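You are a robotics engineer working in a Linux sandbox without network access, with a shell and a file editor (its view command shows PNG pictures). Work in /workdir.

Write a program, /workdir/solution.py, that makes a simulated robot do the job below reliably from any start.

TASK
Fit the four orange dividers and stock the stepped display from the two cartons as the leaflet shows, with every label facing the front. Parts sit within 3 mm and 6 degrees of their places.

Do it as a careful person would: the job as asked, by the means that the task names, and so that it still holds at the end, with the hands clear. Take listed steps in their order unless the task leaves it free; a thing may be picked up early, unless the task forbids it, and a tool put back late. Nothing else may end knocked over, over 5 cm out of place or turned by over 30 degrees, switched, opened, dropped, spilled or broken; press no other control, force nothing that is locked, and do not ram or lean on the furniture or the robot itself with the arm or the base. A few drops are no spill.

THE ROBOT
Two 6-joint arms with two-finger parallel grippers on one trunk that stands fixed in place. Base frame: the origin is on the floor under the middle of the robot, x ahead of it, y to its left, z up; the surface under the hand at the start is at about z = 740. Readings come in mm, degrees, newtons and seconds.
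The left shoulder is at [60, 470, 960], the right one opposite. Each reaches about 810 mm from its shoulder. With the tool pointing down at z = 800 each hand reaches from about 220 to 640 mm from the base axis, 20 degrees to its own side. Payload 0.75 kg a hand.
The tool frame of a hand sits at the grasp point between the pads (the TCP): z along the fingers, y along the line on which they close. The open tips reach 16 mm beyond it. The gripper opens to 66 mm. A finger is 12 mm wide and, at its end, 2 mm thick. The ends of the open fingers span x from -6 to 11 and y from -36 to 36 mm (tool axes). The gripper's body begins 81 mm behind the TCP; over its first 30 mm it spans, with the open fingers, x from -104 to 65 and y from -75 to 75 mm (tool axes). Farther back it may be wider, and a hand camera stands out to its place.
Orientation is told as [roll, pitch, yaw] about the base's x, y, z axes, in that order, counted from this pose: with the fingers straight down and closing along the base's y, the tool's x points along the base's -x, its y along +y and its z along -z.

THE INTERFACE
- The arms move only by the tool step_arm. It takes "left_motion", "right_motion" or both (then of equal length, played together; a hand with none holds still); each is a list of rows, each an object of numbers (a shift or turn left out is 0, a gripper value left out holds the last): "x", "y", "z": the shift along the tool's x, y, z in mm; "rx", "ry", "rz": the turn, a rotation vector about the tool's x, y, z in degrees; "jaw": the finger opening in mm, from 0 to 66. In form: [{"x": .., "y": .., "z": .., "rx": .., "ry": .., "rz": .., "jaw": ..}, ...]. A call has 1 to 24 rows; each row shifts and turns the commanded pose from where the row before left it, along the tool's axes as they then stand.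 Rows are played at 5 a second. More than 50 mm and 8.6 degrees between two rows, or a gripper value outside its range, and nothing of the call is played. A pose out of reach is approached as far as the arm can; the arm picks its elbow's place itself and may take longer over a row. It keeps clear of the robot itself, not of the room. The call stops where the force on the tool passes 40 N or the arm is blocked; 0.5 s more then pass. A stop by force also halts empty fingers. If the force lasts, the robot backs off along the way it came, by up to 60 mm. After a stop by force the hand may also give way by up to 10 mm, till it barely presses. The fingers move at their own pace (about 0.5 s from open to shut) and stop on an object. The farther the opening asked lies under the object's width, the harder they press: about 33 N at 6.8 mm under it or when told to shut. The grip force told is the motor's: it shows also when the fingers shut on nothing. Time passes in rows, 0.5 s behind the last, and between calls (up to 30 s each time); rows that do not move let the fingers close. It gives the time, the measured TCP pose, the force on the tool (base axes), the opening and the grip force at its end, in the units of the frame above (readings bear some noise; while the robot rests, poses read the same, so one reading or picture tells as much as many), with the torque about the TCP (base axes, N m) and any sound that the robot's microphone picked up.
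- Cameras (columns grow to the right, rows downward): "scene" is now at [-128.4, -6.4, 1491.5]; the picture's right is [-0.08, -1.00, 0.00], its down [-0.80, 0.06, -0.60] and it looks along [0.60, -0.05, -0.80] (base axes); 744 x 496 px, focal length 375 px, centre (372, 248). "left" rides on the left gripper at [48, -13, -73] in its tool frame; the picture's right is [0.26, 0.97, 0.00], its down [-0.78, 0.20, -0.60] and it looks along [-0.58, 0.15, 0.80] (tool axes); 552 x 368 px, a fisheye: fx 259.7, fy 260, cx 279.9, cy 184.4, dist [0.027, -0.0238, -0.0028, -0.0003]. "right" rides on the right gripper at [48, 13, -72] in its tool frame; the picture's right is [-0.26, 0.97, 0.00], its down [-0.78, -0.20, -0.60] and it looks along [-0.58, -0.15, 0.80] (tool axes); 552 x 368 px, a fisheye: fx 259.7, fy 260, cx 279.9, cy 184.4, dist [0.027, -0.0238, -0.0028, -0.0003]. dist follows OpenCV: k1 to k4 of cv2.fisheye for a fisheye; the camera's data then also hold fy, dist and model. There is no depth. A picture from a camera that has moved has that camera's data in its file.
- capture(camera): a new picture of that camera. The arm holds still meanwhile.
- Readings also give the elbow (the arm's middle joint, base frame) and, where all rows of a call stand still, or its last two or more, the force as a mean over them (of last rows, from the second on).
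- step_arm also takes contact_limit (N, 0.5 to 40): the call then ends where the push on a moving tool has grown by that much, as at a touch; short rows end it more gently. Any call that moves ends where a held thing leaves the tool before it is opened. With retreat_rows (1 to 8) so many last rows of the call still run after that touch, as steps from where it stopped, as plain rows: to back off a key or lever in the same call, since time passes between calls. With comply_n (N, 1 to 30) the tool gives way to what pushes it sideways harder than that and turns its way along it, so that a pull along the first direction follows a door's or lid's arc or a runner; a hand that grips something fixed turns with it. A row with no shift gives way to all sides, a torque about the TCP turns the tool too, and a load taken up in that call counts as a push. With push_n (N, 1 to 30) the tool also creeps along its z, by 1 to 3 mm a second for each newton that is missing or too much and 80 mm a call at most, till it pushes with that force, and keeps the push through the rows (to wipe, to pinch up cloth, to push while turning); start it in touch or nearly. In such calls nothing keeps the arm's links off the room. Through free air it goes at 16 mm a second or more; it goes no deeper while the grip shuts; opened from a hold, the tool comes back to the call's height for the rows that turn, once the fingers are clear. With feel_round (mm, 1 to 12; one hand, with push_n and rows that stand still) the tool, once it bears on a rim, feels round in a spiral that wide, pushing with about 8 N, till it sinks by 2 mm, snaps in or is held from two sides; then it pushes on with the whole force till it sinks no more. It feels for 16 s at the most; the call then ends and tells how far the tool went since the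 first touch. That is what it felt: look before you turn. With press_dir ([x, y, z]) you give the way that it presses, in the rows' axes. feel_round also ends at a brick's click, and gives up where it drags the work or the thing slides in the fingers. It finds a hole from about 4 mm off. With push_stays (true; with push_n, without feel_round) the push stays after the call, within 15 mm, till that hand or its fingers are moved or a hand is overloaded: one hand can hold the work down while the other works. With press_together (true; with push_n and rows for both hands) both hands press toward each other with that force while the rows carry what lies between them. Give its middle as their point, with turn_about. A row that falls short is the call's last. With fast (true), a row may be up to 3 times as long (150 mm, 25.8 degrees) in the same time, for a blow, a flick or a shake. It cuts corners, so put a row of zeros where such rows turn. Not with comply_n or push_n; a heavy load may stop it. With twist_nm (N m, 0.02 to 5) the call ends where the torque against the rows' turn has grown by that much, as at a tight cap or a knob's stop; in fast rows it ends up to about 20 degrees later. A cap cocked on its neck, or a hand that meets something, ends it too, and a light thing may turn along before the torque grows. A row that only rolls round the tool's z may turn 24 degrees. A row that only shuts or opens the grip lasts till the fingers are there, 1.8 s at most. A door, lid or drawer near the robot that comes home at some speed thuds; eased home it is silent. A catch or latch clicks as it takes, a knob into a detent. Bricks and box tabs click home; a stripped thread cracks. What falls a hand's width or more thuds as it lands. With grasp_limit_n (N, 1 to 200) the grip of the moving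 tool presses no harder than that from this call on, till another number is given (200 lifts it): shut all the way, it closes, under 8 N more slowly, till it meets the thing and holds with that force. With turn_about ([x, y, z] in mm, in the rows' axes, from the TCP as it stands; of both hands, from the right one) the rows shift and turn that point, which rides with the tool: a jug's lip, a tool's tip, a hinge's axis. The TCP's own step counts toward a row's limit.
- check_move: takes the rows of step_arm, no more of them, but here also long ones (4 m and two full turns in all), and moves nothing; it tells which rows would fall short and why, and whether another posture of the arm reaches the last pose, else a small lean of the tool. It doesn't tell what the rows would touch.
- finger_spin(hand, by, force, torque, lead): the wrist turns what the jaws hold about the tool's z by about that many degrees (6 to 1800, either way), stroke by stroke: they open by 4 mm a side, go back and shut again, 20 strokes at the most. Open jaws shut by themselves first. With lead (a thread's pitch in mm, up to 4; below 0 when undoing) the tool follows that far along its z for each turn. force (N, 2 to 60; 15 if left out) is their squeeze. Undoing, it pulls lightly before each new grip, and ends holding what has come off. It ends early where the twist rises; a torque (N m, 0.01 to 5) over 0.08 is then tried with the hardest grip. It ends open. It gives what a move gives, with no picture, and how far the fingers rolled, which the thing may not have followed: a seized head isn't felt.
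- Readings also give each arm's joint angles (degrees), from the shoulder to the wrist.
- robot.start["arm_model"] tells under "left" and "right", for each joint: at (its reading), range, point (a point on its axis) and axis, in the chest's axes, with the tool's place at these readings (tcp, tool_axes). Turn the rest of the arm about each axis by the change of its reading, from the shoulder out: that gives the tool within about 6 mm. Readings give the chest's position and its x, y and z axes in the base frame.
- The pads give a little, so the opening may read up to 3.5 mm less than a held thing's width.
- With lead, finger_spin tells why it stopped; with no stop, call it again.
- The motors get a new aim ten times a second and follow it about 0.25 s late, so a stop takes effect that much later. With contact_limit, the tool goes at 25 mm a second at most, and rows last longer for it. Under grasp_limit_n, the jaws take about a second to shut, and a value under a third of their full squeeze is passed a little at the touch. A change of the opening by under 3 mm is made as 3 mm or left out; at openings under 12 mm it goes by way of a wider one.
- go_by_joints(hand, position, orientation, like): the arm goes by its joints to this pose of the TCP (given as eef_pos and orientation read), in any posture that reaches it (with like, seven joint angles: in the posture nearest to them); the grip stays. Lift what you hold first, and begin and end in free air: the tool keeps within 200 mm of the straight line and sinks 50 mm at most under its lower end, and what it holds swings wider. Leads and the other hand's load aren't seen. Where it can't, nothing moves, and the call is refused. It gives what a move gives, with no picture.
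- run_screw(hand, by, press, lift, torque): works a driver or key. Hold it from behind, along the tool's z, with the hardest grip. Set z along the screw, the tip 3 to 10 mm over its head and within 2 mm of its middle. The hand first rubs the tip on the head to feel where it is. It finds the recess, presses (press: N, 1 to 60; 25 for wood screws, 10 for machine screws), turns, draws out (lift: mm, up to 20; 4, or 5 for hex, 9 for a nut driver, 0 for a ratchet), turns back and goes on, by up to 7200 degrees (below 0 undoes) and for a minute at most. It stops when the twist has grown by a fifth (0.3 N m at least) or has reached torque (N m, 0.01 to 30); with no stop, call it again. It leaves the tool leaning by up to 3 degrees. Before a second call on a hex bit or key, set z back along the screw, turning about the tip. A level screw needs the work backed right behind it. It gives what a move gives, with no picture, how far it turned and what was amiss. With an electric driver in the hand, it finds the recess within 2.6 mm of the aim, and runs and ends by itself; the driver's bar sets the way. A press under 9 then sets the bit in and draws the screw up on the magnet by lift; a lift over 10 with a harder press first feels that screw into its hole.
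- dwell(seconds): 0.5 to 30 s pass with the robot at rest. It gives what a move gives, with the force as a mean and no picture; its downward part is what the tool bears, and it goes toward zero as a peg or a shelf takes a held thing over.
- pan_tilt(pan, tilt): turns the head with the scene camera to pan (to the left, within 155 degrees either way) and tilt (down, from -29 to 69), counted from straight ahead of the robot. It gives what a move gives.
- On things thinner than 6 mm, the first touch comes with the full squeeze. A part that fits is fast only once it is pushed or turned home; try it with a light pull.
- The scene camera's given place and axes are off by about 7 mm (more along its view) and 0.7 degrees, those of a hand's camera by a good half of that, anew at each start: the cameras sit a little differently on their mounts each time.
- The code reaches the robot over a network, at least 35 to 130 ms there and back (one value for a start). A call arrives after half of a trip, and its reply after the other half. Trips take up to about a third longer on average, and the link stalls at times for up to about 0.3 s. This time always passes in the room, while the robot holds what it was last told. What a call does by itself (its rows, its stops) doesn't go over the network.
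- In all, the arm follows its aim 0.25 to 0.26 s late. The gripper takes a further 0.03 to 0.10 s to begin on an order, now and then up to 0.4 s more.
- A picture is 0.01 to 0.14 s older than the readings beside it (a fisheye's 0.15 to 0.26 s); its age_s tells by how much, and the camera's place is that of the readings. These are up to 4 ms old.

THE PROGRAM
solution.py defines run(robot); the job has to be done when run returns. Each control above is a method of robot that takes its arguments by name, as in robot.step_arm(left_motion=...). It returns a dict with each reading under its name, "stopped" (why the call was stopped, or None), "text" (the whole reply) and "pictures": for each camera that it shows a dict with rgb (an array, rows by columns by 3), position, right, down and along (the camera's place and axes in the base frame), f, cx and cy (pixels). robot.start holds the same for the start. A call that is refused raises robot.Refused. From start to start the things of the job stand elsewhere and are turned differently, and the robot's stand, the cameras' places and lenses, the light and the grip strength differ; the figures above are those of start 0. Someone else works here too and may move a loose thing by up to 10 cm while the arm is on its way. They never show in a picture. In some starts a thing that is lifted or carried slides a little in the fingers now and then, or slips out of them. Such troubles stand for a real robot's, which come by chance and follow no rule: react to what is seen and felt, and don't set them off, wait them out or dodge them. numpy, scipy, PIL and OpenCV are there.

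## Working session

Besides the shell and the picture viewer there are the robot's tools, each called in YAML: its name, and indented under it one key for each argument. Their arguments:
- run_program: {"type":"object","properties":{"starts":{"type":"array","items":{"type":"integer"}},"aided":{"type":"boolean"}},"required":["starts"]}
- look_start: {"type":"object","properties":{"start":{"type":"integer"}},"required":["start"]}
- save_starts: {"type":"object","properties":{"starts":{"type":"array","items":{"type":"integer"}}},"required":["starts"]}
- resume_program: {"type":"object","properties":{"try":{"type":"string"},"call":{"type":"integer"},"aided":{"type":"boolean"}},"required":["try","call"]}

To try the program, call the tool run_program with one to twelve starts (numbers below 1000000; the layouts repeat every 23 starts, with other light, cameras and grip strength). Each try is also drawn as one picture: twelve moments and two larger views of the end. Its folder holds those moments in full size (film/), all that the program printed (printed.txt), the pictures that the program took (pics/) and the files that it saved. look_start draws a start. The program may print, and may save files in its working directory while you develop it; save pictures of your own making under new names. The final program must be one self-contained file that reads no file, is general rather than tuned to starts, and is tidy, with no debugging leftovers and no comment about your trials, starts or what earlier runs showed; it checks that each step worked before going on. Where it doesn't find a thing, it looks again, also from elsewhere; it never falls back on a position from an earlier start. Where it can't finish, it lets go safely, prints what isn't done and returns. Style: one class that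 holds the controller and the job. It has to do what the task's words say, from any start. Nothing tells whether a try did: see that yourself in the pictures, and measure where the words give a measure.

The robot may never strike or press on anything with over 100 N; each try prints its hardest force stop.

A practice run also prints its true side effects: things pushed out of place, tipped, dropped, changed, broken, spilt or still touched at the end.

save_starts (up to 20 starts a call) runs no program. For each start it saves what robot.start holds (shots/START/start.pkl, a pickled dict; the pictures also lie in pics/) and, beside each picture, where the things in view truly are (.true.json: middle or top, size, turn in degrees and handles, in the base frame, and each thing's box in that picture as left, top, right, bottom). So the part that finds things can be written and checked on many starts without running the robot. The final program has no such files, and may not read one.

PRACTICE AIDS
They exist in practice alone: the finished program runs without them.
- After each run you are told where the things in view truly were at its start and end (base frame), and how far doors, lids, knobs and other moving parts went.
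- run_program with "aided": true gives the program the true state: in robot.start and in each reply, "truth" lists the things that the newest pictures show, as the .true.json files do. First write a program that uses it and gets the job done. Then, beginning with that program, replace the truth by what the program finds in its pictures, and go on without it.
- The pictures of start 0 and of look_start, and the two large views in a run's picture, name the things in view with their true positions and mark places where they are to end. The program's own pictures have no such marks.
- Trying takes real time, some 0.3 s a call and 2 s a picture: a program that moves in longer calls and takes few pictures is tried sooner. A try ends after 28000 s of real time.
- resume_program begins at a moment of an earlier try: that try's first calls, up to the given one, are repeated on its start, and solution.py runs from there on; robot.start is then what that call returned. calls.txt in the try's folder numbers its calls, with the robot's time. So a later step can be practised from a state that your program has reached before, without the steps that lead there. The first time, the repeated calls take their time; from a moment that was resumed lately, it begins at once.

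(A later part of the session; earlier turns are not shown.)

```bash
cd /workdir/w; cat p5_arm.py p6_plan.py p7_robot.py
```

```text
# ------------------------------------------------------------------ the arms

SIDES = {'left': 1, 'right': -1}
LINKS = ((0, 0, 0), (0, 0, 0), (60, 0, 300), (0, 0, 200), (0, 0, 100), (0, 0, 70), (0, 0, 129.8))
AXES = np.array([Z, Y, Y, Z, Y, Z, Z])
UPPER_ARM, FOREARM, HAND = np.hypot(60, 300), 300.0, 199.8
CRANK = np.degrees(np.arctan2(60, 300))
# Weight (N) and its centre for the link behind each joint.
WEIGHTS = np.array([0, 9.8, 7.4, 0, 1.2, 5.9])
CENTRES = np.array([(0, 0, 0, 1), (20, 0, 200, 1), (0, 0, 130, 1), (0, 0, 0, 1), (0, 0, 50, 1), (-15, 0, 30, 1)])
COMMAND_RANGE = ((-170, -90, 14, -170, 7, -172), (170, 69.9, 160, 170, 124, 172))


def shoulder(hand):
    return np.array([60.0, 470 * SIDES[hand], 960])


def chain(hand, joints):
    """The frames behind the six joints, and last that of the tool."""
    frames = [pose(shoulder(hand))]
    for link, axis, angle in zip(LINKS, AXES, [*joints, 0]):
        frames.append(frames[-1] @ pose(link, axis * angle))
    return np.array(frames[1:])


def loads(frames, carried=0.0):
    """The torque (N m) that the weight of the arm and of what it carries puts on each joint."""
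    centres = np.einsum('jab,jb->ja', frames[:6, :3], CENTRES)
    levers = (np.triu(WEIGHTS * np.ones((6, 1)))[..., None] * (centres - frames[:6, None, :3, 3])).sum(1)
    levers += carried * (frames[6, :3, 3] - frames[:6, :3, 3])
    axes = np.einsum('jab,jb->ja', frames[:6, :3, :3], AXES[:6])
    return (levers[:, 0] * axes[:, 1] - levers[:, 1] * axes[:, 0]) / 1000


def wrist_of(tool):
    return tool[..., :3, 3] - HAND * tool[..., :3, 2]


def joints_for(hand, tool):
    """Joint angles for one tool pose or many; the arm is straight where it can't reach."""
    x, y, z = np.moveaxis(wrist_of(tool) - shoulder(hand), -1, 0)
    waist = np.arctan2(y, x)
    elbow = np.arccos(np.clip((x * x + y * y + z * z - UPPER_ARM ** 2 - FOREARM ** 2) / (2 * UPPER_ARM * FOREARM), -1, 1))
    upper = np.arctan2(np.hypot(x, y), z) - np.arctan2(FOREARM * np.sin(elbow), UPPER_ARM + FOREARM * np.cos(elbow))
    out = np.stack([np.cos(waist), np.sin(waist), 0 * waist], -1)
    along = out * np.sin(upper + elbow)[..., None] + Z * np.cos(upper + elbow)[..., None]
    across = np.cross(Z, out)
    m = np.stack([np.cross(across, along), across, along], -2) @ tool[..., :3, :3]
    angles = [waist, upper, elbow, np.arctan2(m[..., 1, 2], m[..., 0, 2]),
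              np.arccos(np.clip(m[..., 2, 2], -1, 1)), np.arctan2(m[..., 2, 1], -m[..., 2, 0])]
    return np.degrees(np.stack(angles, -1)) + [0, -CRANK, CRANK, 0, 0, 0]


def tool_pose(place, azimuth, pitch, roll=0.0):
    """Fingers down, leant forward by pitch and sideways by roll, then turned to the azimuth."""
    return pose(place, Z * azimuth) @ pose(turn=X * roll) @ pose(turn=Y * (180 - pitch))


def pulled_in(hand, tool):
    """The tool pose moved level toward the shoulder as far as the arm's reach asks."""
    arm = wrist_of(tool) - shoulder(hand)
    room = np.sqrt(max(590 ** 2 - arm[2] ** 2, 1)) - max(0, -0.2 * arm[2])
    return shifted(tool, -unit(arm * [1, 1, 0]) * max(0, norm(arm[:2]) - room))


def raised(hand, tool, height):
    """The tool pose higher up, and nearer to the shoulder where the arm would else have to stretch."""
    arm = wrist_of(tool) - shoulder(hand)
    room = np.sqrt(max(max(norm(arm), 590) ** 2 - (arm[2] + height) ** 2, 1))
    return shifted(tool, Z * height - unit(arm * [1, 1, 0]) * max(0, norm(arm[:2]) - room))


def strain(joints):
    """A cost that grows toward the joints' limits, the straight elbow and the straight wrist."""
    room = np.minimum(joints - [-120, -50, 21, -135, 13, -160], [120, 69.3, 150, 135, 120, 160] - joints)
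    return np.where(room.min(-1) > 0, np.exp(-np.abs(room) / [5, 4, 8, 25, 10, 15]).sum(-1), np.inf)


# The joints stick: at rest each lies within a band about its aim, set off and widened by its load.
def sag(torques):
    return np.array([0, -0.8, -0.5, 0, -0.2, 0]) + torques * [0, 0.18, 0.18, 0.6, 1.0, 0]


def drag(torques):
    return np.array([0.13, 0.2, 0.4, 0.25, 0.15, 0.25]) + np.abs(torques) * [0, 0.095, 0, 0.3, 0.4, 0]


def skin(xs, ys, zs, spacing=13):
    """Points on the faces of a block."""
    points = block(*(np.linspace(low, high, int((high - low) / spacing) + 2) for low, high in (xs, ys, zs)))
    return points[(np.isin(points[:, 0], xs)) | np.isin(points[:, 1], ys) | np.isin(points[:, 2], zs)]


HAND_SKIN = np.vstack([skin((-20, 23), (-75, 75), (-103, -80), 10), skin((23, 65), (-24, 24), (-92, -68), 10),
                       skin((-104, -30), (-25, 25), (-138, -100)), skin((-38, 38), (-38, 38), (-220, -103), 20)])
ARM_SKIN = skin((-35, 35), (-35, 35), (60, 300), 35)
FINGER_SKIN = FINGERS[1].edge[::3]


def arm_points(frames, jaw):
    finger = FINGER_SKIN + Y * jaw / 2
    return np.vstack([carry(frames[-1], np.vstack([finger, finger * [1, -1, 1], HAND_SKIN])), carry(frames[2], ARM_SKIN)])


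def cheapest_way(costs):
    """The nodes from the first to the second along the cheapest edges; None if there is no way."""
    total, before = dijkstra(np.where(np.isfinite(costs), costs, 0), indices=0, return_predecessors=True)
    way = [1]
    while np.isfinite(total[1]) and way[-1]:
        way.append(before[way[-1]])
    return way[::-1] if np.isfinite(total[1]) else None


# ------------------------------------------------------------------ how things are held and where they go

OPEN, SHUT, FINGERTIP, LIFT, STAND_OFF = 66, 1.2, 17, 42, 50
PITCHES = (0, 12, 24, 35, 45, 53, 60, 66, 72)


def grasps_at(spot, width, cost=0.0, azimuths=range(-180, 180, 10), pitches=PITCHES, roll=0, slope=90, short=0):
    """Poses of the tool in a thing's frame, aimed at the spot and short of it by so much.

    The hand comes along its fingers, or at the slope if that is steeper.
    """
    return [Record(tool=tool_pose(spot, azimuth, pitch, roll) @ pose(-short * Z), contact=short * Z, width=width,
                   cost=cost + abs(pitch - 25) / 50, away=pose(turn=Y * max(pitch - slope, 0))[:3, :3] @ -Z)
            for azimuth in azimuths for pitch in pitches]


def backed(tool, grasp, distance=STAND_OFF):
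    return tool @ pose(grasp.away * distance)


def leaning(slot, roll):
    """The pose of a divider that stands in the mouth of a slot and leans toward the nearer arm."""
    return slot @ pose(Z * (SLOT_DEPTH - 5), -X * roll * np.sign(slot[1, 3]))


def kind(form, name, weight, squeeze, grasps, period=360):
    form.name, form.weight, form.squeeze, form.grasps, form.period = name, weight, squeeze, grasps, period
    form.tools = np.array([[grasp.tool, backed(grasp.tool, grasp), shifted(grasp.tool, Z * LIFT / 2)] for grasp in grasps])


kind(TALC, 'talc', 1.5, 20, grasps_at((0, 0, 157), 44, short=6) + grasps_at((0, 0, 161), 44, 0.5, pitches=PITCHES[6:], short=6))
kind(CAN, 'can', 1.2, 18, grasps_at((0, 0, 116), 49, 0.1) + grasps_at((0, 0, 88), 49, -0.1, pitches=PITCHES[3:]))
kind(GEL, 'gel', 1.5, 18, grasps_at((0, 0, 128), 30, 0.2, short=6) + grasps_at((0, 0, 78), 52, 0, pitches=PITCHES[3:]))
kind(TUB, 'tub', 0.6, 12, grasps_at((0, 0, 79), 51, short=7))
kind(GLUE, 'glue', 0.8, 15, grasps_at((0, 0, 86), 19, short=11))
kind(BOX, 'toothpaste', 1.0, 10, [grasp for side in (1, -1) for grasp in (
    grasps_at((0, 0, 28), 40, 0.0, (90 * side,), PITCHES[:4])
    + grasps_at((-4.4, 0, 36), 42, 0.3, (90 * side,), (0, 12), -14 * side)
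    + grasps_at((-4.4, 0, 36), 42, 1.5, (90 * side,), (24,), -14 * side))])
kind(DIVIDER, 'divider', 0.15, 30, [grasp for x, z, cost, azimuths, pitches in (
    (0, 32, 0, (0,), PITCHES[:7]), (-7, 32, 0.3, (0,), (45, 53, 60)), (-14, 32, 0.6, (0,), (53, 60)),
    (-21, 32, 1, (0,), (53, 60)), (-27, 32, 2, (0,), (56, 62)), (-27, 32, 9, (0,), (45, 50)),
    (-27, 32, 4, (-1.5, 1.5), (56, 62)), (-27, 40, 4, (0,), (56, 62)))
    for grasp in grasps_at((x, 0, z), 4, cost, azimuths, pitches, slope=30, short=14)], 180)

ROUND = (CAN, GEL, TUB)
GOODS = ROUND + (TALC, GLUE, BOX, DIVIDER)
STOCK = [CARTON] * 2 + [TALC] * 2 + [GEL] + [CAN] * 2 + [BOX] * 2 + [TUB] * 2 + [GLUE, REST] + [DIVIDER] * 4
# The leaflet's steps in their order: what goes where, in the display's frame.
STEPS = (
    [(DIVIDER, BACK[0], y, BACK[1]) for y in SLOTS],
    [(DIVIDER, FRONT[0], y, FRONT[1]) for y in SLOTS],
    [(form, 136.1, y, BACK[1]) for form, y in ((TALC, 167.6), (TALC, 79.3), (CAN, -10.1), (CAN, -85.2), (GEL, -171.7))],
    [(BOX, 48.5, 123.3, FRONT[1])],
    [(BOX, 48.5, 123.3, FRONT[1] + 33.3)],
    [(form, 48.5, y, FRONT[1]) for form, y in ((TUB, -10), (TUB, -85.1), (GLUE, -171.1))])


# ------------------------------------------------------------------ the robot and its job

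# What is calibrated: the display's x, y, z and heading, and for each arm its joints' offsets,
# their give under load and the camera's seat on the hand.
OWN = {'left': slice(4, 19), 'right': slice(19, 34)}
ERROR_SPREAD = np.array([15, 15, 2, 1.5] + [1, 1, 1, 2.5, 2.5, 2.5, 0.1, 0.2, 0.4, 4, 4, 4, 0.4, 0.4, 0.4] * 2)
SIGHTING_NOISE = np.diag(np.square([0.25, 0.25, 0.25, 0.06, 0.06, 0.06]))
# Views for the calibration: ahead of and beside the display's origin, height, azimuth inward, pitch.
CALIBRATION_VIEWS = ((-70, 130, 240, 10, 0), (-30, 40, 165, 0, 0), (20, 170, 180, 50, 0), (0, 0, 150, 40, 25),
                     (-70, 60, 125, -20, 15), (-50, 120, 120, 0, 40), (10, 50, 130, 70, 35), (-40, 20, 115, 0, 55))
# Views for the survey: x, y to the arm's side, height, azimuth outward, pitch.
SURVEY_VIEWS = ((350, 170, 1010, -35, -8), (460, 270, 1010, 40, 0), (520, 480, 1010, -40, 0))


class Trouble(Exception):
    """A step did not work out."""


class Stocker:
    def __init__(self, robot):
        self.robot = robot
        self.arms = {hand: Record(bias=np.zeros(6), doubt=1, way=np.zeros(6), held=None, parked=False, lost=False)
                     for hand in SIDES}
        self.errors, self.sightings = np.zeros(len(ERROR_SPREAD)), []
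        self.display = Record(shape=DISPLAY, pose=pose((520, 0, TABLE)))
        self.display_guess = self.display.pose
        self.things, self.places = [], []
        self.note(robot.start)
        for hand, arm in self.arms.items():
            arm.aim = arm.read
            arm.mount = inverse(arm.read) @ make_view(robot.start['pictures'][hand]).pose

    def call(self, control, **arguments):
        try:
            return getattr(self.robot, control)(**arguments)
        except self.robot.Refused as refusal:
            raise Trouble(f'{control} was refused: {refusal}') from refusal

    # -------------------------------------------------------------- where the hands truly are

    def note(self, reply):
        for hand, arm in self.arms.items():
            turn = Rotation.from_euler('xyz', reply[hand + '_orientation'], degrees=True).as_matrix()
            arm.read = pose(reply[hand + '_eef_pos'], turn * [-1, 1, -1])
            arm.jaw = reply[hand + '_grip_width']
            arm.posture = {name: list(reply[f'{hand}_{key}']) for name, key in (
                ('position', 'eef_pos'), ('orientation', 'orientation'), ('like', 'joint angles'))}

    def slack(self, hand, torques, errors):
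        """True joint angles less the read ones."""
        own = errors[OWN[hand]]
        return own[:6] + torques * [0, own[6], own[7], own[8], own[8], 0]

    def tool(self, hand, read=None, errors=None):
        joints = joints_for(hand, self.arms[hand].read if read is None else read)
        torques = loads(chain(hand, joints))
        return chain(hand, joints + self.slack(hand, torques, self.errors if errors is None else errors))[-1]

    def misfit(self, sighting, errors):
        """How far a camera was seen to be from where the calibration puts it."""
        mount = nudged(self.arms[sighting.hand].mount, errors[OWN[sighting.hand]][9:])
        if sighting.read is None:
            return difference(mount, sighting.camera)
        display = nudged(self.display_guess, np.r_[errors[:3], 0, 0, errors[3]])
        return difference(self.tool(sighting.hand, sighting.read, errors) @ mount, display @ sighting.camera)

    def learn(self, hand, read, camera, evidence):
        """Adds a camera pose as seen against the display, or with no reading against the fingers."""
        sighting = Record(hand=hand, read=read, camera=camera,
                          weight=np.linalg.solve(np.eye(6) + evidence @ SIGHTING_NOISE, evidence))
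        self.sightings.append(sighting)
        for each in self.sightings if len(self.sightings) % 8 == 0 else [sighting]:
            now = self.misfit(each, self.errors)
            each.rates = np.zeros((6, len(self.errors)))
            for k in np.r_[:4, OWN[each.hand]]:
                each.rates[:, k] = (now - self.misfit(each, self.errors + 0.01 * np.eye(len(self.errors))[k])) / 0.01
        for _ in range(2):
            matrix, vector = np.diag(1 / ERROR_SPREAD ** 2), -self.errors / ERROR_SPREAD ** 2
            for each in self.sightings:
                off = self.misfit(each, self.errors)
                trust = 1 / (1 + off @ each.weight @ off / 30) if hasattr(each, 'settled') else 1
                matrix += trust * each.rates.T @ each.weight @ each.rates
                vector += trust * each.rates.T @ each.weight @ off
            self.errors = self.errors + np.linalg.solve(matrix, vector)
            sighting.settled = True
        self.display.pose = nudged(self.display_guess, np.r_[self.errors[:3], 0, 0, self.errors[3]])

    # -------------------------------------------------------------- pictures

    def fingers(self, hand, tool):
        return [Record(shape=form, pose=tool @ pose(Y * side * self.arms[hand].jaw / 2)) for side, form in FINGERS.items()]

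    def snap(self, hand):
        """A picture by the hand's camera, posed by the calibration."""
        view, arm = make_view(self.call('capture', camera=hand)['pictures'][hand]), self.arms[hand]
        view.read, view.tool = arm.read, self.tool(hand)
        view.pose = view.guess = view.tool @ nudged(arm.mount, self.errors[OWN[hand]][9:])
        view.blockers = self.fingers(hand, view.tool)
        return view

    def register(self, view, scenery):
        """Corrects a picture's pose by the display in it; a large correction has to match clearly better."""
        trials = []
        for shift, turn, wide, bonus in ((1.5, 0.3, (), 0.06), (2, 0.5, (12, 12), 0)):
            view.pose, view.firm = view.guess, firmness(*[shift] * 3, *[turn] * 3)
            fit([view], [self.display], [], scenery, wide + (8, 8, 6, 4, 3, 2, 2))
            trials.append((self.display.match + bonus, view.pose))
        view.pose = max(trials, key=lambda trial: trial[0])[1]

    def sight_fingers(self, hand):
        view = self.snap(hand)
        view.pose = view.guess = inverse(view.tool) @ view.pose
        view.firm, view.blockers = firmness(5, 5, 5, 0.4, 0.4, 0.4), []
        fingers = self.fingers(hand, np.eye(4))
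        shifts = spread(*[np.arange(-12, 12.1, 1.5)] * 3)
        scores = sum(edge_scores(view, one, [other], np.array([shifted(one.pose, -shift) for shift in shifts]), 4)
                     for one, other in (fingers, fingers[::-1]))
        view.pose = shifted(view.pose, shifts[scores.argmax()])
        fit([view], fingers, [], fingers, (8, 8, 8, 5, 5, 5, 3, 3, 3, 2, 2))
        if min(finger.match for finger in fingers) > 0.3:
            self.learn(hand, None, view.pose, view.evidence / 2)
        return fingers

    def sight_display(self, hand):
        view = self.snap(hand)
        scenery, outcomes = self.obstacles(), []
        known = sum(s.hand == hand and s.read is not None for s in self.sightings)
        starts = [view.pose]
        if known < 3:
            eye, span = view.pose[:3, 3], np.linspace(-1, 1, 15) * (3 if known else 7)
            options = np.array([nudged(self.display.pose, np.r_[0, 0, 0, a, b, c], eye)
                                for a in span for b in span for c in span[::2]])
            starts += [self.display.pose @ inverse(option) @ view.pose for option in likely_displays(view, options)]
        for view.guess in starts:
            view.pose, view.firm = view.guess, firmness(8, 8, 8, 2, 2, 2)
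            fit([view], [self.display], [], scenery, (9, 9, 6, 6, 3, 3, 2, 2))
            outcomes.append((self.display.match, view.pose, view.evidence))
        match, camera, evidence = max(outcomes, key=lambda outcome: outcome[0])
        if match > 0.45:
            self.learn(hand, view.read, inverse(self.display.pose) @ camera, evidence)
        return match > 0.45

    # -------------------------------------------------------------- moving

    def send(self, hand, aims, jaw=None, rest=0, **options):
        """Plays poses as the motors count them, then rests for some rows."""
        arm, rows = self.arms[hand], []
        for aim in aims:
            step = difference(arm.aim, aim)
            count = int(max(norm(step[:3]) / 49, norm(step[3:]) / 8.4)) + 1
            for _ in range(count):
                local = step.reshape(2, 3) @ arm.aim[:3, :3] / count
                rows.append(dict(zip(('x', 'y', 'z', 'rx', 'ry', 'rz'), local.ravel().tolist())))
                arm.aim = nudged(arm.aim, step / count)
        rows += [{'x': 0.0} for _ in range(rest if rows or rest else 1)]
        if jaw is not None:
            rows[0]['jaw'] = float(np.clip(jaw, 0, OPEN))
        for first in range(0, len(rows), 24):
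            reply = self.call('step_arm', **{hand + '_motion': rows[first:first + 24]}, **options)
            self.note(reply)
            if reply['stopped'] or 'out of reach' in reply['text']:
                arm.aim, arm.lost = arm.read, True
                print(reply['text'][:400])  # DEV
                raise Trouble(f"the {hand} arm stopped: {reply['stopped'] or 'out of reach'}")

    def follow(self, hand, path, jaw=None, rest=2, free=True):
        """Takes the arm through true joint angles, leading each joint by what holds it back.

        What is left of the error after a move in free air goes into the lead of the next.
        """
        arm, aims, start = self.arms[hand], [], self.joints(hand)
        for before, joints in zip([start, *path], path):
            torques = loads(chain(hand, joints), arm.held.shape.weight if arm.held else 0)
            was, arm.way = arm.way, np.clip(arm.way + (joints - before) / 0.25, -1, 1)
            lead = drag(torques) * arm.way - sag(torques) - self.slack(hand, torques, self.errors) + arm.bias
            for aim in [before] * int(abs(arm.way[1] - was[1]) > 1.2) + [joints]:
                aims.append(chain(hand, np.clip(aim + lead, *COMMAND_RANGE))[-1])
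        self.send(hand, aims, jaw, rest)
        arm.doubt = min(arm.doubt + 0.2 + np.abs(path[-1] - start).max() / 20, 2)
        if rest and free:
            gain = arm.doubt / (arm.doubt + 1)
            arm.bias = np.clip(arm.bias + gain * (path[-1] - self.joints(hand)), -3.5, 3.5)
            arm.doubt *= 1 - gain

    def glide(self, hand, *goals, stride=9, jaw=None, rest=2, free=True):
        """Takes the tool along straight lines."""
        poses = [self.tool(hand)]
        for goal in goals:
            start, step = poses[-1], difference(poses[-1], goal)
            count = int(max(norm(step[:3]), 3 * norm(step[3:])) / stride) + 1
            poses += [between(start, goal, share) for share in np.arange(1, count + 1) / count]
        self.follow(hand, joints_for(hand, np.array(poses[1:])), jaw, rest, free)

    def strain(self, hand, tools):
        return strain(joints_for(hand, tools) - self.errors[OWN[hand]][:6])

    def joints(self, hand):
        return joints_for(hand, self.tool(hand))

    def obstacles(self, *but):
        shelf = Record(shape=FURNITURE, pose=self.display.pose)
        return [shelf, self.display] + [thing for thing in self.things if not any(thing is other for other in but)]

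    def clearance(self, hand, joints, jaw, obstacles, load=None):
        """The least gap between the room and the arm with the thing that it carries."""
        frames = chain(hand, joints)
        points = arm_points(frames, jaw)
        if load is not None:
            points = np.vstack([points, carry(frames[-1] @ load.in_hand, load.shape.edge[::4])])
        return gaps(points, obstacles + [BASE]).min()

    def swing(self, hand, start, goal, gap_at, least):
        """Joint angles from start to goal in steps that are the shorter the closer things are, and the risk."""
        shift = norm(chain(hand, goal)[-1][:3, 3] - chain(hand, start)[-1][:3, 3])
        length = max(shift, 4 * np.abs(goal - start).max(), 8 * np.abs(goal - start)[:2].max(), 1)
        path, share, risk = [], 0, 0
        while share < 1:
            gap = gap_at(start + share * (goal - start))
            stride = min(np.clip(0.8 * gap, 7, 32), 12 + share * length, 5 + 0.5 * (1 - share) * length)
            risk += stride * (40 * np.exp(-max(gap, -3) / 6) if gap > least else 1000)
            share = min(1, share + stride / length)
            path.append(start + share * (goal - start))
        return path, length + risk

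    def travel(self, hand, goal, jaw=None, rest=2):
        """Takes the tool, and what it holds, to a pose by the clearest way."""
        arm, here = self.arms[hand], self.tool(hand)
        gap_at = partial(self.clearance, hand, jaw=max(jaw or 0, arm.jaw), obstacles=self.obstacles(arm.held), load=arm.held)
        steps = [Z * rise - X * back for rise in (0, 45, 95, 150, 230) for back in (0, 90) if rise or back]
        nodes = [here, goal]
        for end in (here, goal):
            dodges = [(-25, 0, 25), (0, 25, 25), (0, -25, 25)] if gap_at(joints_for(hand, end)) < 8 else []
            nodes += [pulled_in(hand, shifted(end, step)) for step in steps + dodges]
        joints = joints_for(hand, np.array(nodes))
        least = min(3, gap_at(joints[0]), gap_at(joints[1])) - 2
        costs = 60 + norm(np.array(nodes)[:, None, :3, 3] - np.array(nodes)[:, :3, 3])
        costs[:, 2:][:, ~np.isfinite(self.strain(hand, np.array(nodes[2:])))] = np.inf
        paths = {}
        while (way := cheapest_way(costs)) and (fresh := [edge for edge in zip(way, way[1:]) if edge not in paths]):
            for a, b in fresh:
                paths[a, b], cost = self.swing(hand, joints[a], joints[b], gap_at, least)
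                costs[a, b] = 60 + cost
        if not way or costs[way[:-1], way[1:]].sum() > 8000:
            raise Trouble(f'the {hand} hand has no clear way')
        arm.parked = False
        for edge in zip(way, way[1:]):
            self.follow(hand, paths[edge], jaw, rest if edge[1] == 1 else 0)

    def park(self, hand):
        """Takes the arm out of the way; there, after a stop, it is given a known aim again."""
        arm = self.arms[hand]
        if not arm.parked:
            self.travel(hand, tool_pose((320, 590 * SIDES[hand], 1050), 0, 0), rest=0)
            arm.parked = True
        if arm.lost:
            arm.aim, arm.lost, arm.bias = arm.read, False, np.zeros(6)
            self.note(self.call('go_by_joints', hand=hand, **arm.posture))

    def visit(self, hand, goal, jaw=None):
        """Travels with the other arm out of the way, and comes to rest for a picture."""
        self.park('left' if hand == 'right' else 'right')
        self.travel(hand, goal, jaw, rest=3)

    # -------------------------------------------------------------- getting to know the place

    def overview(self):
        """A picture by the head's camera with both arms out of its way."""
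        for hand in SIDES:
            self.park(hand)
        return make_view(self.call('capture', camera='scene')['pictures']['scene'])

    def find_display(self):
        options = np.array([pose((x, y, TABLE), Z * turn) for x in range(420, 660, 3)
                            for y in range(-200, 201, 6) for turn in (-6, -3, 0, 3, 6)])
        for pan, tilt in ((0, 44), (0, 52), (12, 44), (-12, 44)):
            self.call('pan_tilt', pan=pan, tilt=tilt)
            view = self.overview()
            trials = []
            for option in likely_displays(view, options):
                display = Record(shape=DISPLAY, pose=option, guess=option, firm=firmness(30, 30, 0.01, 0.01, 0.01, 4))
                view.pose, view.firm = view.guess, firmness(8, 8, 12, 1, 1, 1)
                fit([view], [display], [display], [display], (5, 5, 5, 3, 3, 2, 2))
                trials.append((display, view.pose))
            display, camera = max(trials, key=lambda trial: trial[0].match)
            if display.match > 0.5:
                self.display, self.display_guess, self.head = display, display.pose, inverse(display.pose) @ camera
                return
        raise Trouble('the display is not in sight')

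    def survey(self, close=True):
        """Finds everything that is not yet in its place, by the head's camera and, if close, by those of the hands."""
        view = self.overview()
        view.pose = view.guess = self.display.pose @ self.head
        view.firm, views = firmness(4, 4, 4, 0.4, 0.4, 0.4), [view]
        self.things, wanted = [thing for thing in self.things if thing.home], list(STOCK)
        fit(views, [self.display], [], self.obstacles(), (5, 5, 3, 3, 2, 2))
        for hand, side in SIDES.items() if close else ():
            for x, y, z, azimuth, pitch in SURVEY_VIEWS:
                self.visit(hand, pulled_in(hand, tool_pose((x, y * side, z), azimuth * side, pitch)), OPEN)
                views.append(self.snap(hand))
        for thing in self.things:
            wanted.remove(thing.shape)
        self.things += find_things(views, wanted, self.obstacles())
        for place in self.places:
            place.thing = place.thing if place.thing in self.things else None

    def calibrate(self, hand):
        """Learns an arm's errors from views of its own fingers and of the display; views that fail are taken again."""
        side, views = SIDES[hand], list(CALIBRATION_VIEWS)
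        self.travel(hand, tool_pose((340, 200 * side, 1020), -20 * side, -10))
        for jaw in (OPEN, 40, 14):
            self.send(hand, [], jaw, rest=2)
            self.sight_fingers(hand)
        for ahead, beside, height, azimuth, pitch in CALIBRATION_VIEWS * 2:
            if (ahead, beside, height, azimuth, pitch) in views:
                spot = self.display.pose @ tool_pose((ahead, beside * side, height), -azimuth * side, pitch)
                with suppress(Trouble):
                    self.travel(hand, pulled_in(hand, spot), jaw=OPEN, rest=3)
                    if self.sight_display(hand):
                        views.remove((ahead, beside, height, azimuth, pitch))
        self.park(hand)
        if len(views) > len(CALIBRATION_VIEWS) / 2:
            raise Trouble(f'the {hand} camera does not make out the display')
```

```bash
cd /workdir/w; sed -n 1,260p p8_job.py
```

```text
    # -------------------------------------------------------------- looking at a thing

    def on_display(self, thing):
        spot = carry(inverse(self.display.pose), thing.pose[:3, 3])
        return np.all((DISPLAY.low < spot)[:2] & (spot < DISPLAY.high)[:2])

    def surroundings(self, thing):
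        """What may hide a standing thing; the slots of the rest are not known exactly enough to tell what they hide."""
        if thing.shape is not DIVIDER or self.on_display(thing):
            return self.obstacles(thing)
        return self.obstacles(thing) + [Record(shape=COLLAR, pose=pose((*thing.pose[:2, 3], self.display.pose[2, 3]), Z * heading(thing.pose)))]

    def stances(self, thing):
        """The poses in which to look for a thing; a divider may rest on the rim of its slot or lean in its mouth."""
        for place in self.places:
            slot = self.display.pose @ place.pose
            if thing.shape is place.shape is DIVIDER and norm(slot[:3, 3] - thing.pose[:3, 3]) < 25:
                tilts = ((0, 0, 0), (3, 6, -11), (-3, 6, 11), (0, 12, 0))
                return [slot @ pose((x, 0, z), Y * tilt) for x, z, tilt in tilts] + [leaning(slot, 18)]
        return [thing.pose]

    def look(self, hand, thing, span, any_heading=False):
        """Finds a standing thing in a new picture; gives the fit, or None if it is not where it was thought to be."""
        view = self.snap(hand)
        shelved = self.on_display(thing)
        if shelved:
            self.register(view, self.obstacles())
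        rise = 0.4 if shelved and thing.shape is not DIVIDER else 2.5
        found = max((locate(view, Record(shape=thing.shape, pose=stance), self.surroundings(thing), span, rise, any_heading)
                     for stance in self.stances(thing)), key=lambda trial: trial.match)
        least_label, least_match = (0.85, 1.5 - found.label) if thing.shape is BOX else (0.65, 0.43)
        if found.label < least_label and found.match < least_match:
            return None
        if any_heading:
            thing.known = found.label > 0.6 or not thing.shape.labels
        thing.pose = found.pose
        if thing.shape.period == 180 or thing.shape is CAN and any_heading:
            toward = thing.pose[:3, 3] - shoulder(hand)
            if (thing.pose[:3, 0] @ toward if thing.shape is CAN else thing.pose[0, 0]) < 0:
                thing.pose = turned(thing.pose, 180)
        return found

    def viewpoints(self, thing):
        """Hands and poses from which to see a thing, each with its cost and the spots on the thing that it sees."""
        form, scenery = thing.shape, self.obstacles()
        sides = ring(np.arange(0, 360, 15), 1, 1)
        spots = np.array([(*side * form.high[:2], form.high[2] * share) for side in sides for share in (0.2, 0.35, 0.5)])
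        normals = np.repeat(np.c_[sides, np.zeros(len(sides))], 3, 0)
        if form is BOX:
            spots[::3, 2], normals[::3] = form.high[2], Z
        elif form is DIVIDER:
            spots[:, 2], normals = spots[:, 2] + 20, np.sign(normals.round(3)) * Y
        spots, normals = carry(thing.pose, spots), normals @ thing.pose[:3, :3].T
        middle, out = carry(thing.pose, form.middle), []
        for hand, mount in MOUNTS.items():
            for azimuth, pitch, distance in spread(range(-100, 101, 20), (-10, 0, 12, 28, 44), (150, 185, 220)):
                tool = tool_pose((0, 0, 0), azimuth, pitch)
                eye = middle - distance * (tool @ mount)[:3, 2]
                tool = shifted(tool, eye - (tool @ mount)[:3, 3])
                cost = self.strain(hand, tool) / 4 + distance / 300 + max(0, pitch - 12) / 25 + 0.2 * self.arms[hand].parked
                if np.isfinite(cost):
                    facing = (normals * unit(eye - spots)).sum(1) > 0.35
                    clear = cast(eye, unit(spots - eye), scenery)[0] > norm(spots - eye) - 8
                    out.append(Record(hand=hand, tool=tool, cost=cost, sees=facing & clear))
        return out, 1 - 0.6 * normals[:, 0]

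    def inspect(self, thing, span=15):
        """Looks at a thing from above and from several sides, till its place and its front are known."""
        options, interest = self.viewpoints(thing)
        seen = False
        for turn in range(5):
            options.sort(key=lambda option: option.cost - 1.5 * (option.sees @ interest / 20) ** 0.5)
            while options and self.clearance(options[0].hand, joints_for(options[0].hand, options[0].tool),
                                             OPEN, self.obstacles()) < 16:
                options.pop(0)
            if not options or turn == 3 and not seen:
                break
            best = options.pop(0)
            self.visit(best.hand, best.tool, OPEN)
            found = self.look(best.hand, thing, 7 if seen else span + 7 * turn, any_heading=not thing.known)
            seen = seen or bool(found)
            if found and thing.known and (found.label > 0.5 or thing.shape not in ROUND):
                break
            interest = interest * np.where(best.sees, 0.15, 1)
        if not seen:
            raise Trouble(f'the {thing.shape.name} is not where it was')

    def watch_load(self, hand):
        """Sees how the held thing sits in the fingers, against a portrait that is taken while it still stands."""
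        if not self.grips(hand):
            raise Trouble(f'the {hand} hand has lost its load')
        thing, view = self.arms[hand].held, self.snap(hand)
        thing.pose, scenery = view.tool @ thing.in_hand, self.obstacles(thing)
        if self.on_display(thing):
            self.register(view, scenery + [thing])
        if thing.portrait is None:
            spreads = (0.1, 0.5, 0.1, 1, 0.05, 1 if thing.shape is DIVIDER else 0.1)
            thing.pose = fit_held(view, thing.shape, thing.pose, carry(view.tool, thing.grasp.contact), scenery,
                                  (0.1, 1, 1, 4, 0.05, 2) if thing.shape is BOX else spreads, (9, 6, 6, 4, 3, 3)).pose
            thing.portrait = portrait(view, thing, scenery)
        else:
            thing.pose = view.pose @ inverse(thing.camera) @ thing.in_hand
            thing.pose = locate_held(view, thing, scenery).pose
        thing.camera, thing.in_hand = inverse(view.tool) @ view.pose, inverse(view.tool) @ thing.pose

    # -------------------------------------------------------------- planning

    def stations(self, thing):
        """Poses at which a thing can be set down and taken anew: on the free table, or for a divider in its rest."""
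        if thing.shape is DIVIDER:
            rests = [other for other in self.things if other.shape is REST]
            slots = [thing.pose @ pose(Y * REST_PITCH * count) for count in (-3, -2, -1, 1, 2, 3)]
            return [slot for slot in slots if gaps(carry(slot, X * [[-25], [25]]), rests).max() < 12
                    and gaps(carry(slot, DIVIDER.middle[None]), self.obstacles(thing, *rests))[0] > 15]
        spots = [(x, y, self.display.pose[2, 3]) for x in (280, 340, 400) for y in range(-300, 301, 75)]
        others = [self.display] + self.obstacles(thing)[2:]
        spots = [spot for spot in spots if gaps(spot + Z[None] * 10, others, 200)[0] > 45 + norm(thing.shape.high[:2])]
        return [pose(spot, Z * turn) for spot in spots for turn in range(-180, 180, 20)]

    def in_the_way(self, thing, frame):
        """The goods and dividers that a thing would overlap at this pose."""
        points = carry(frame, np.vstack([thing.shape.edge, thing.shape.edge / 2 + thing.shape.middle / 2]))
        return [other for other in self.obstacles(thing) if other.shape in GOODS and gaps(points, [other]).min() < -3]

    def lying_on(self, thing):
        above = self.in_the_way(thing, shifted(thing.pose, 10 * Z))
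        return [other for other in above if other.pose[2, 3] > thing.pose[2, 3] + 20]

    def room(self, hand, thing, tool, grasp, jaw):
        """The least gap between the hand and other things as it comes to a thing or leaves it."""
        poses = np.array([tool, backed(tool, grasp, STAND_OFF / 2), backed(tool, grasp), shifted(tool, Z * LIFT / 2)])
        return min(self.clearance(hand, joints, jaw, self.obstacles(thing)) for joints in joints_for(hand, poses))

    def opening(self, hand, thing, tool, grasp):
        """The opening that keeps the fingers farthest from both the thing and its neighbours."""
        jaws = np.minimum(grasp.width + np.array([10, 14, 18, 24]), OPEN)
        return max(jaws, key=lambda jaw: min((jaw - grasp.width) / 2, self.room(hand, thing, tool, grasp, jaw) + jaw / 100))

    def plan(self, thing, goal, direct=True):
        """The first leg of the cheapest way to take a thing to its goal, directly or by a station on the table."""
        if self.lying_on(thing) or direct and self.in_the_way(thing, goal):
            return None
        form = thing.shape
        frames = np.array([thing.pose, goal] + self.stations(thing))
        options = [(hand, grasp) for hand in SIDES for grasp in form.grasps]
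        costs = np.full((len(frames), len(options)), np.inf)
        for rows in (slice(2), slice(2, None)):
            for hand, columns in zip(SIDES, np.split(np.arange(len(options)), 2)):
                useful = np.isfinite(costs[:2, columns]).any(0) | (rows.stop == 2)
                strains = self.strain(hand, frames[rows, None, None] @ form.tools[useful]) @ (1, 0.25, 0.25)
                costs[rows, columns[useful]] = strains + np.array([grasp.cost / 2 for grasp in form.grasps])[useful]
        useful = np.flatnonzero(np.isfinite(costs[:2]).any(0))
        options, costs, checked = [options[k] for k in useful], costs[:, useful], set()
        while options:
            first, second = costs[0] + costs[1:], costs[1] + costs[1:]
            totals = first.min(1) + np.r_[0 if direct else np.inf, second[1:].min(1) + 1.5]
            best = totals.argmin()
            if not np.isfinite(totals[best]):
                break
            there, onward = first[best].argmin(), second[best].argmin()
            fresh = {(0, there), (best + 1, there)} | ({(best + 1, onward), (1, onward)} if best else set())
            if fresh <= checked:
                hand, grasp = options[there]
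                return Record(thing=thing, hand=hand, grasp=grasp, target=frames[best + 1], last=not best, cost=totals[best])
            for row, column in fresh - checked:
                hand, grasp = options[column]
                gap = self.room(hand, thing, frames[row] @ grasp.tool, grasp, grasp.width + 11)
                costs[row, column] += np.inf if gap < 0.5 else max(0, 11 - gap) ** 2 / 35 + 3 * max(0, 3 - gap)
            checked |= fresh
        return None

    def plan_leaning(self, thing, slot):
        """The plan with the least lean that brings a divider well within reach of a far slot."""
        for roll in range(6, 22, 2):
            if self.plan(thing, leaning(slot, roll - 1)):
                return self.plan(thing, leaning(slot, roll))
        return None

    # -------------------------------------------------------------- taking and setting down

    def pick(self, hand, thing, grasp):
        arm, form = self.arms[hand], thing.shape
        tool = thing.pose @ grasp.tool
        self.visit(hand, backed(tool, grasp), self.opening(hand, thing, tool, grasp))
        if not self.look(hand, thing, 7):
            raise Trouble(f'the {form.name} is not where it was')
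        tool = thing.pose @ grasp.tool
        self.glide(hand, backed(tool, grasp, 0.6 * STAND_OFF), stride=7)
        for again in range(4):
            self.glide(hand, backed(tool, grasp, 8), tool, stride=5 if again else 8)
            miss = difference(self.tool(hand), tool)[:3] @ tool[:3, :3]
            self.trace('reach', miss.round(1))  # DEV
            if np.all(np.abs(miss) < (2.5, 1.5, 2.5)):
                break
        self.send(hand, [], 0, rest=7, grasp_limit_n=form.squeeze)
        if abs(arm.jaw - grasp.width + 1.5) > (6 if grasp.width > 10 else 2.2):
            raise Trouble(f'the fingers closed to {arm.jaw} mm on the {form.name}')
        here = self.tool(hand)
        arm.held, thing.in_hand = thing, inverse(here) @ thing.pose
        thing.in_hand[1, 3] -= carry(thing.in_hand @ grasp.tool, grasp.contact)[1]
        thing.grasp, thing.origin, thing.portrait = grasp, thing.pose, None
        self.watch_load(hand)

    def holding(self, hand, grasp, target):
        """The tool pose that sets the held thing upright on the target, or leaning where the hand has no room for that."""
        thing, planned = self.arms[hand].held, target @ grasp.tool
        exact, jaw = target @ inverse(thing.in_hand), self.arms[hand].jaw + 10
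        wanted = min(self.room(hand, thing, planned, grasp, jaw) - 2, 6)
        for share in (0, 0.25, 0.5, 0.75, 1):
            tool = nudged(exact, np.r_[0, 0, 0, share * difference(exact, planned)[3:]], target[:3, 3])
            tool[2, 3] += foot(thing.shape, target)[2] - foot(thing.shape, tool @ thing.in_hand)[2]
            if np.isfinite(self.strain(hand, tool)) and self.room(hand, thing, tool, grasp, jaw) > wanted:
                break
        return tool

    def miss(self, hand, target):
        """How far the foot of the held thing is from the target."""
        thing = self.arms[hand].held
        return foot(thing.shape, target) - foot(thing.shape, self.tool(hand) @ thing.in_hand)

    def hover(self, hand, grasp, target, tolerance):
        """Lowers the held thing again and again, till it is seen to hang just over the target."""
        thing, over = self.arms[hand].held, shifted(target, Z * 1.2)
        if norm(difference(self.tool(hand) @ thing.in_hand, target)) > 10:
            self.bring(hand, target @ grasp.tool, LIFT)
            self.glide(hand, shifted(self.holding(hand, grasp, target), Z * 14))
        tool = self.holding(hand, grasp, over)

        def within(slack):
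            miss = self.miss(hand, over)
            self.trace('hop', miss.round(1), difference(self.tool(hand), tool)[3:].round(1))  # DEV
            return norm(miss[:2]) < tolerance + slack and abs(miss[2]) < 1.1 + tolerance / 8 + slack

        for hop in range(30):
            self.glide(hand, shifted(tool, Z * 7), tool, stride=4.6)
            if within(0.06 * hop) or hop % 4 == 3:
                self.send(hand, [], rest=1)
                self.watch_load(hand)
                if within(0.06 * hop + 0.4):
                    return
                tool = self.holding(hand, grasp, over)
        raise Trouble(f'the {thing.shape.name} cannot be set down')

    def put(self, hand, grasp, target, tolerance=6):
        self.hover(hand, grasp, target, tolerance)
        self.release(hand, grasp, target)

    def bring(self, hand, tool, height):
        """Lifts the held thing as far as there is room, carries it to so high over a pose of the tool, and looks at it."""
        arm, here = self.arms[hand], self.tool(hand)
        rest = arm.held.origin[2, 3] + LIFT - (here @ arm.held.in_hand)[2, 3]
        if rest > 10:
            stages = [raised(hand, here, rest * share) for share in (1 / 3, 2 / 3, 1)]
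            room = [min(self.clearance(hand, joints_for(hand, stage), arm.jaw, self.obstacles(arm.held), arm.held), 4)
                    for stage in stages]
            self.glide(hand, stages[np.argmax(room + np.arange(3))], rest=0)
        self.visit(hand, pulled_in(hand, shifted(tool, Z * height)))
        self.watch_load(hand)
```

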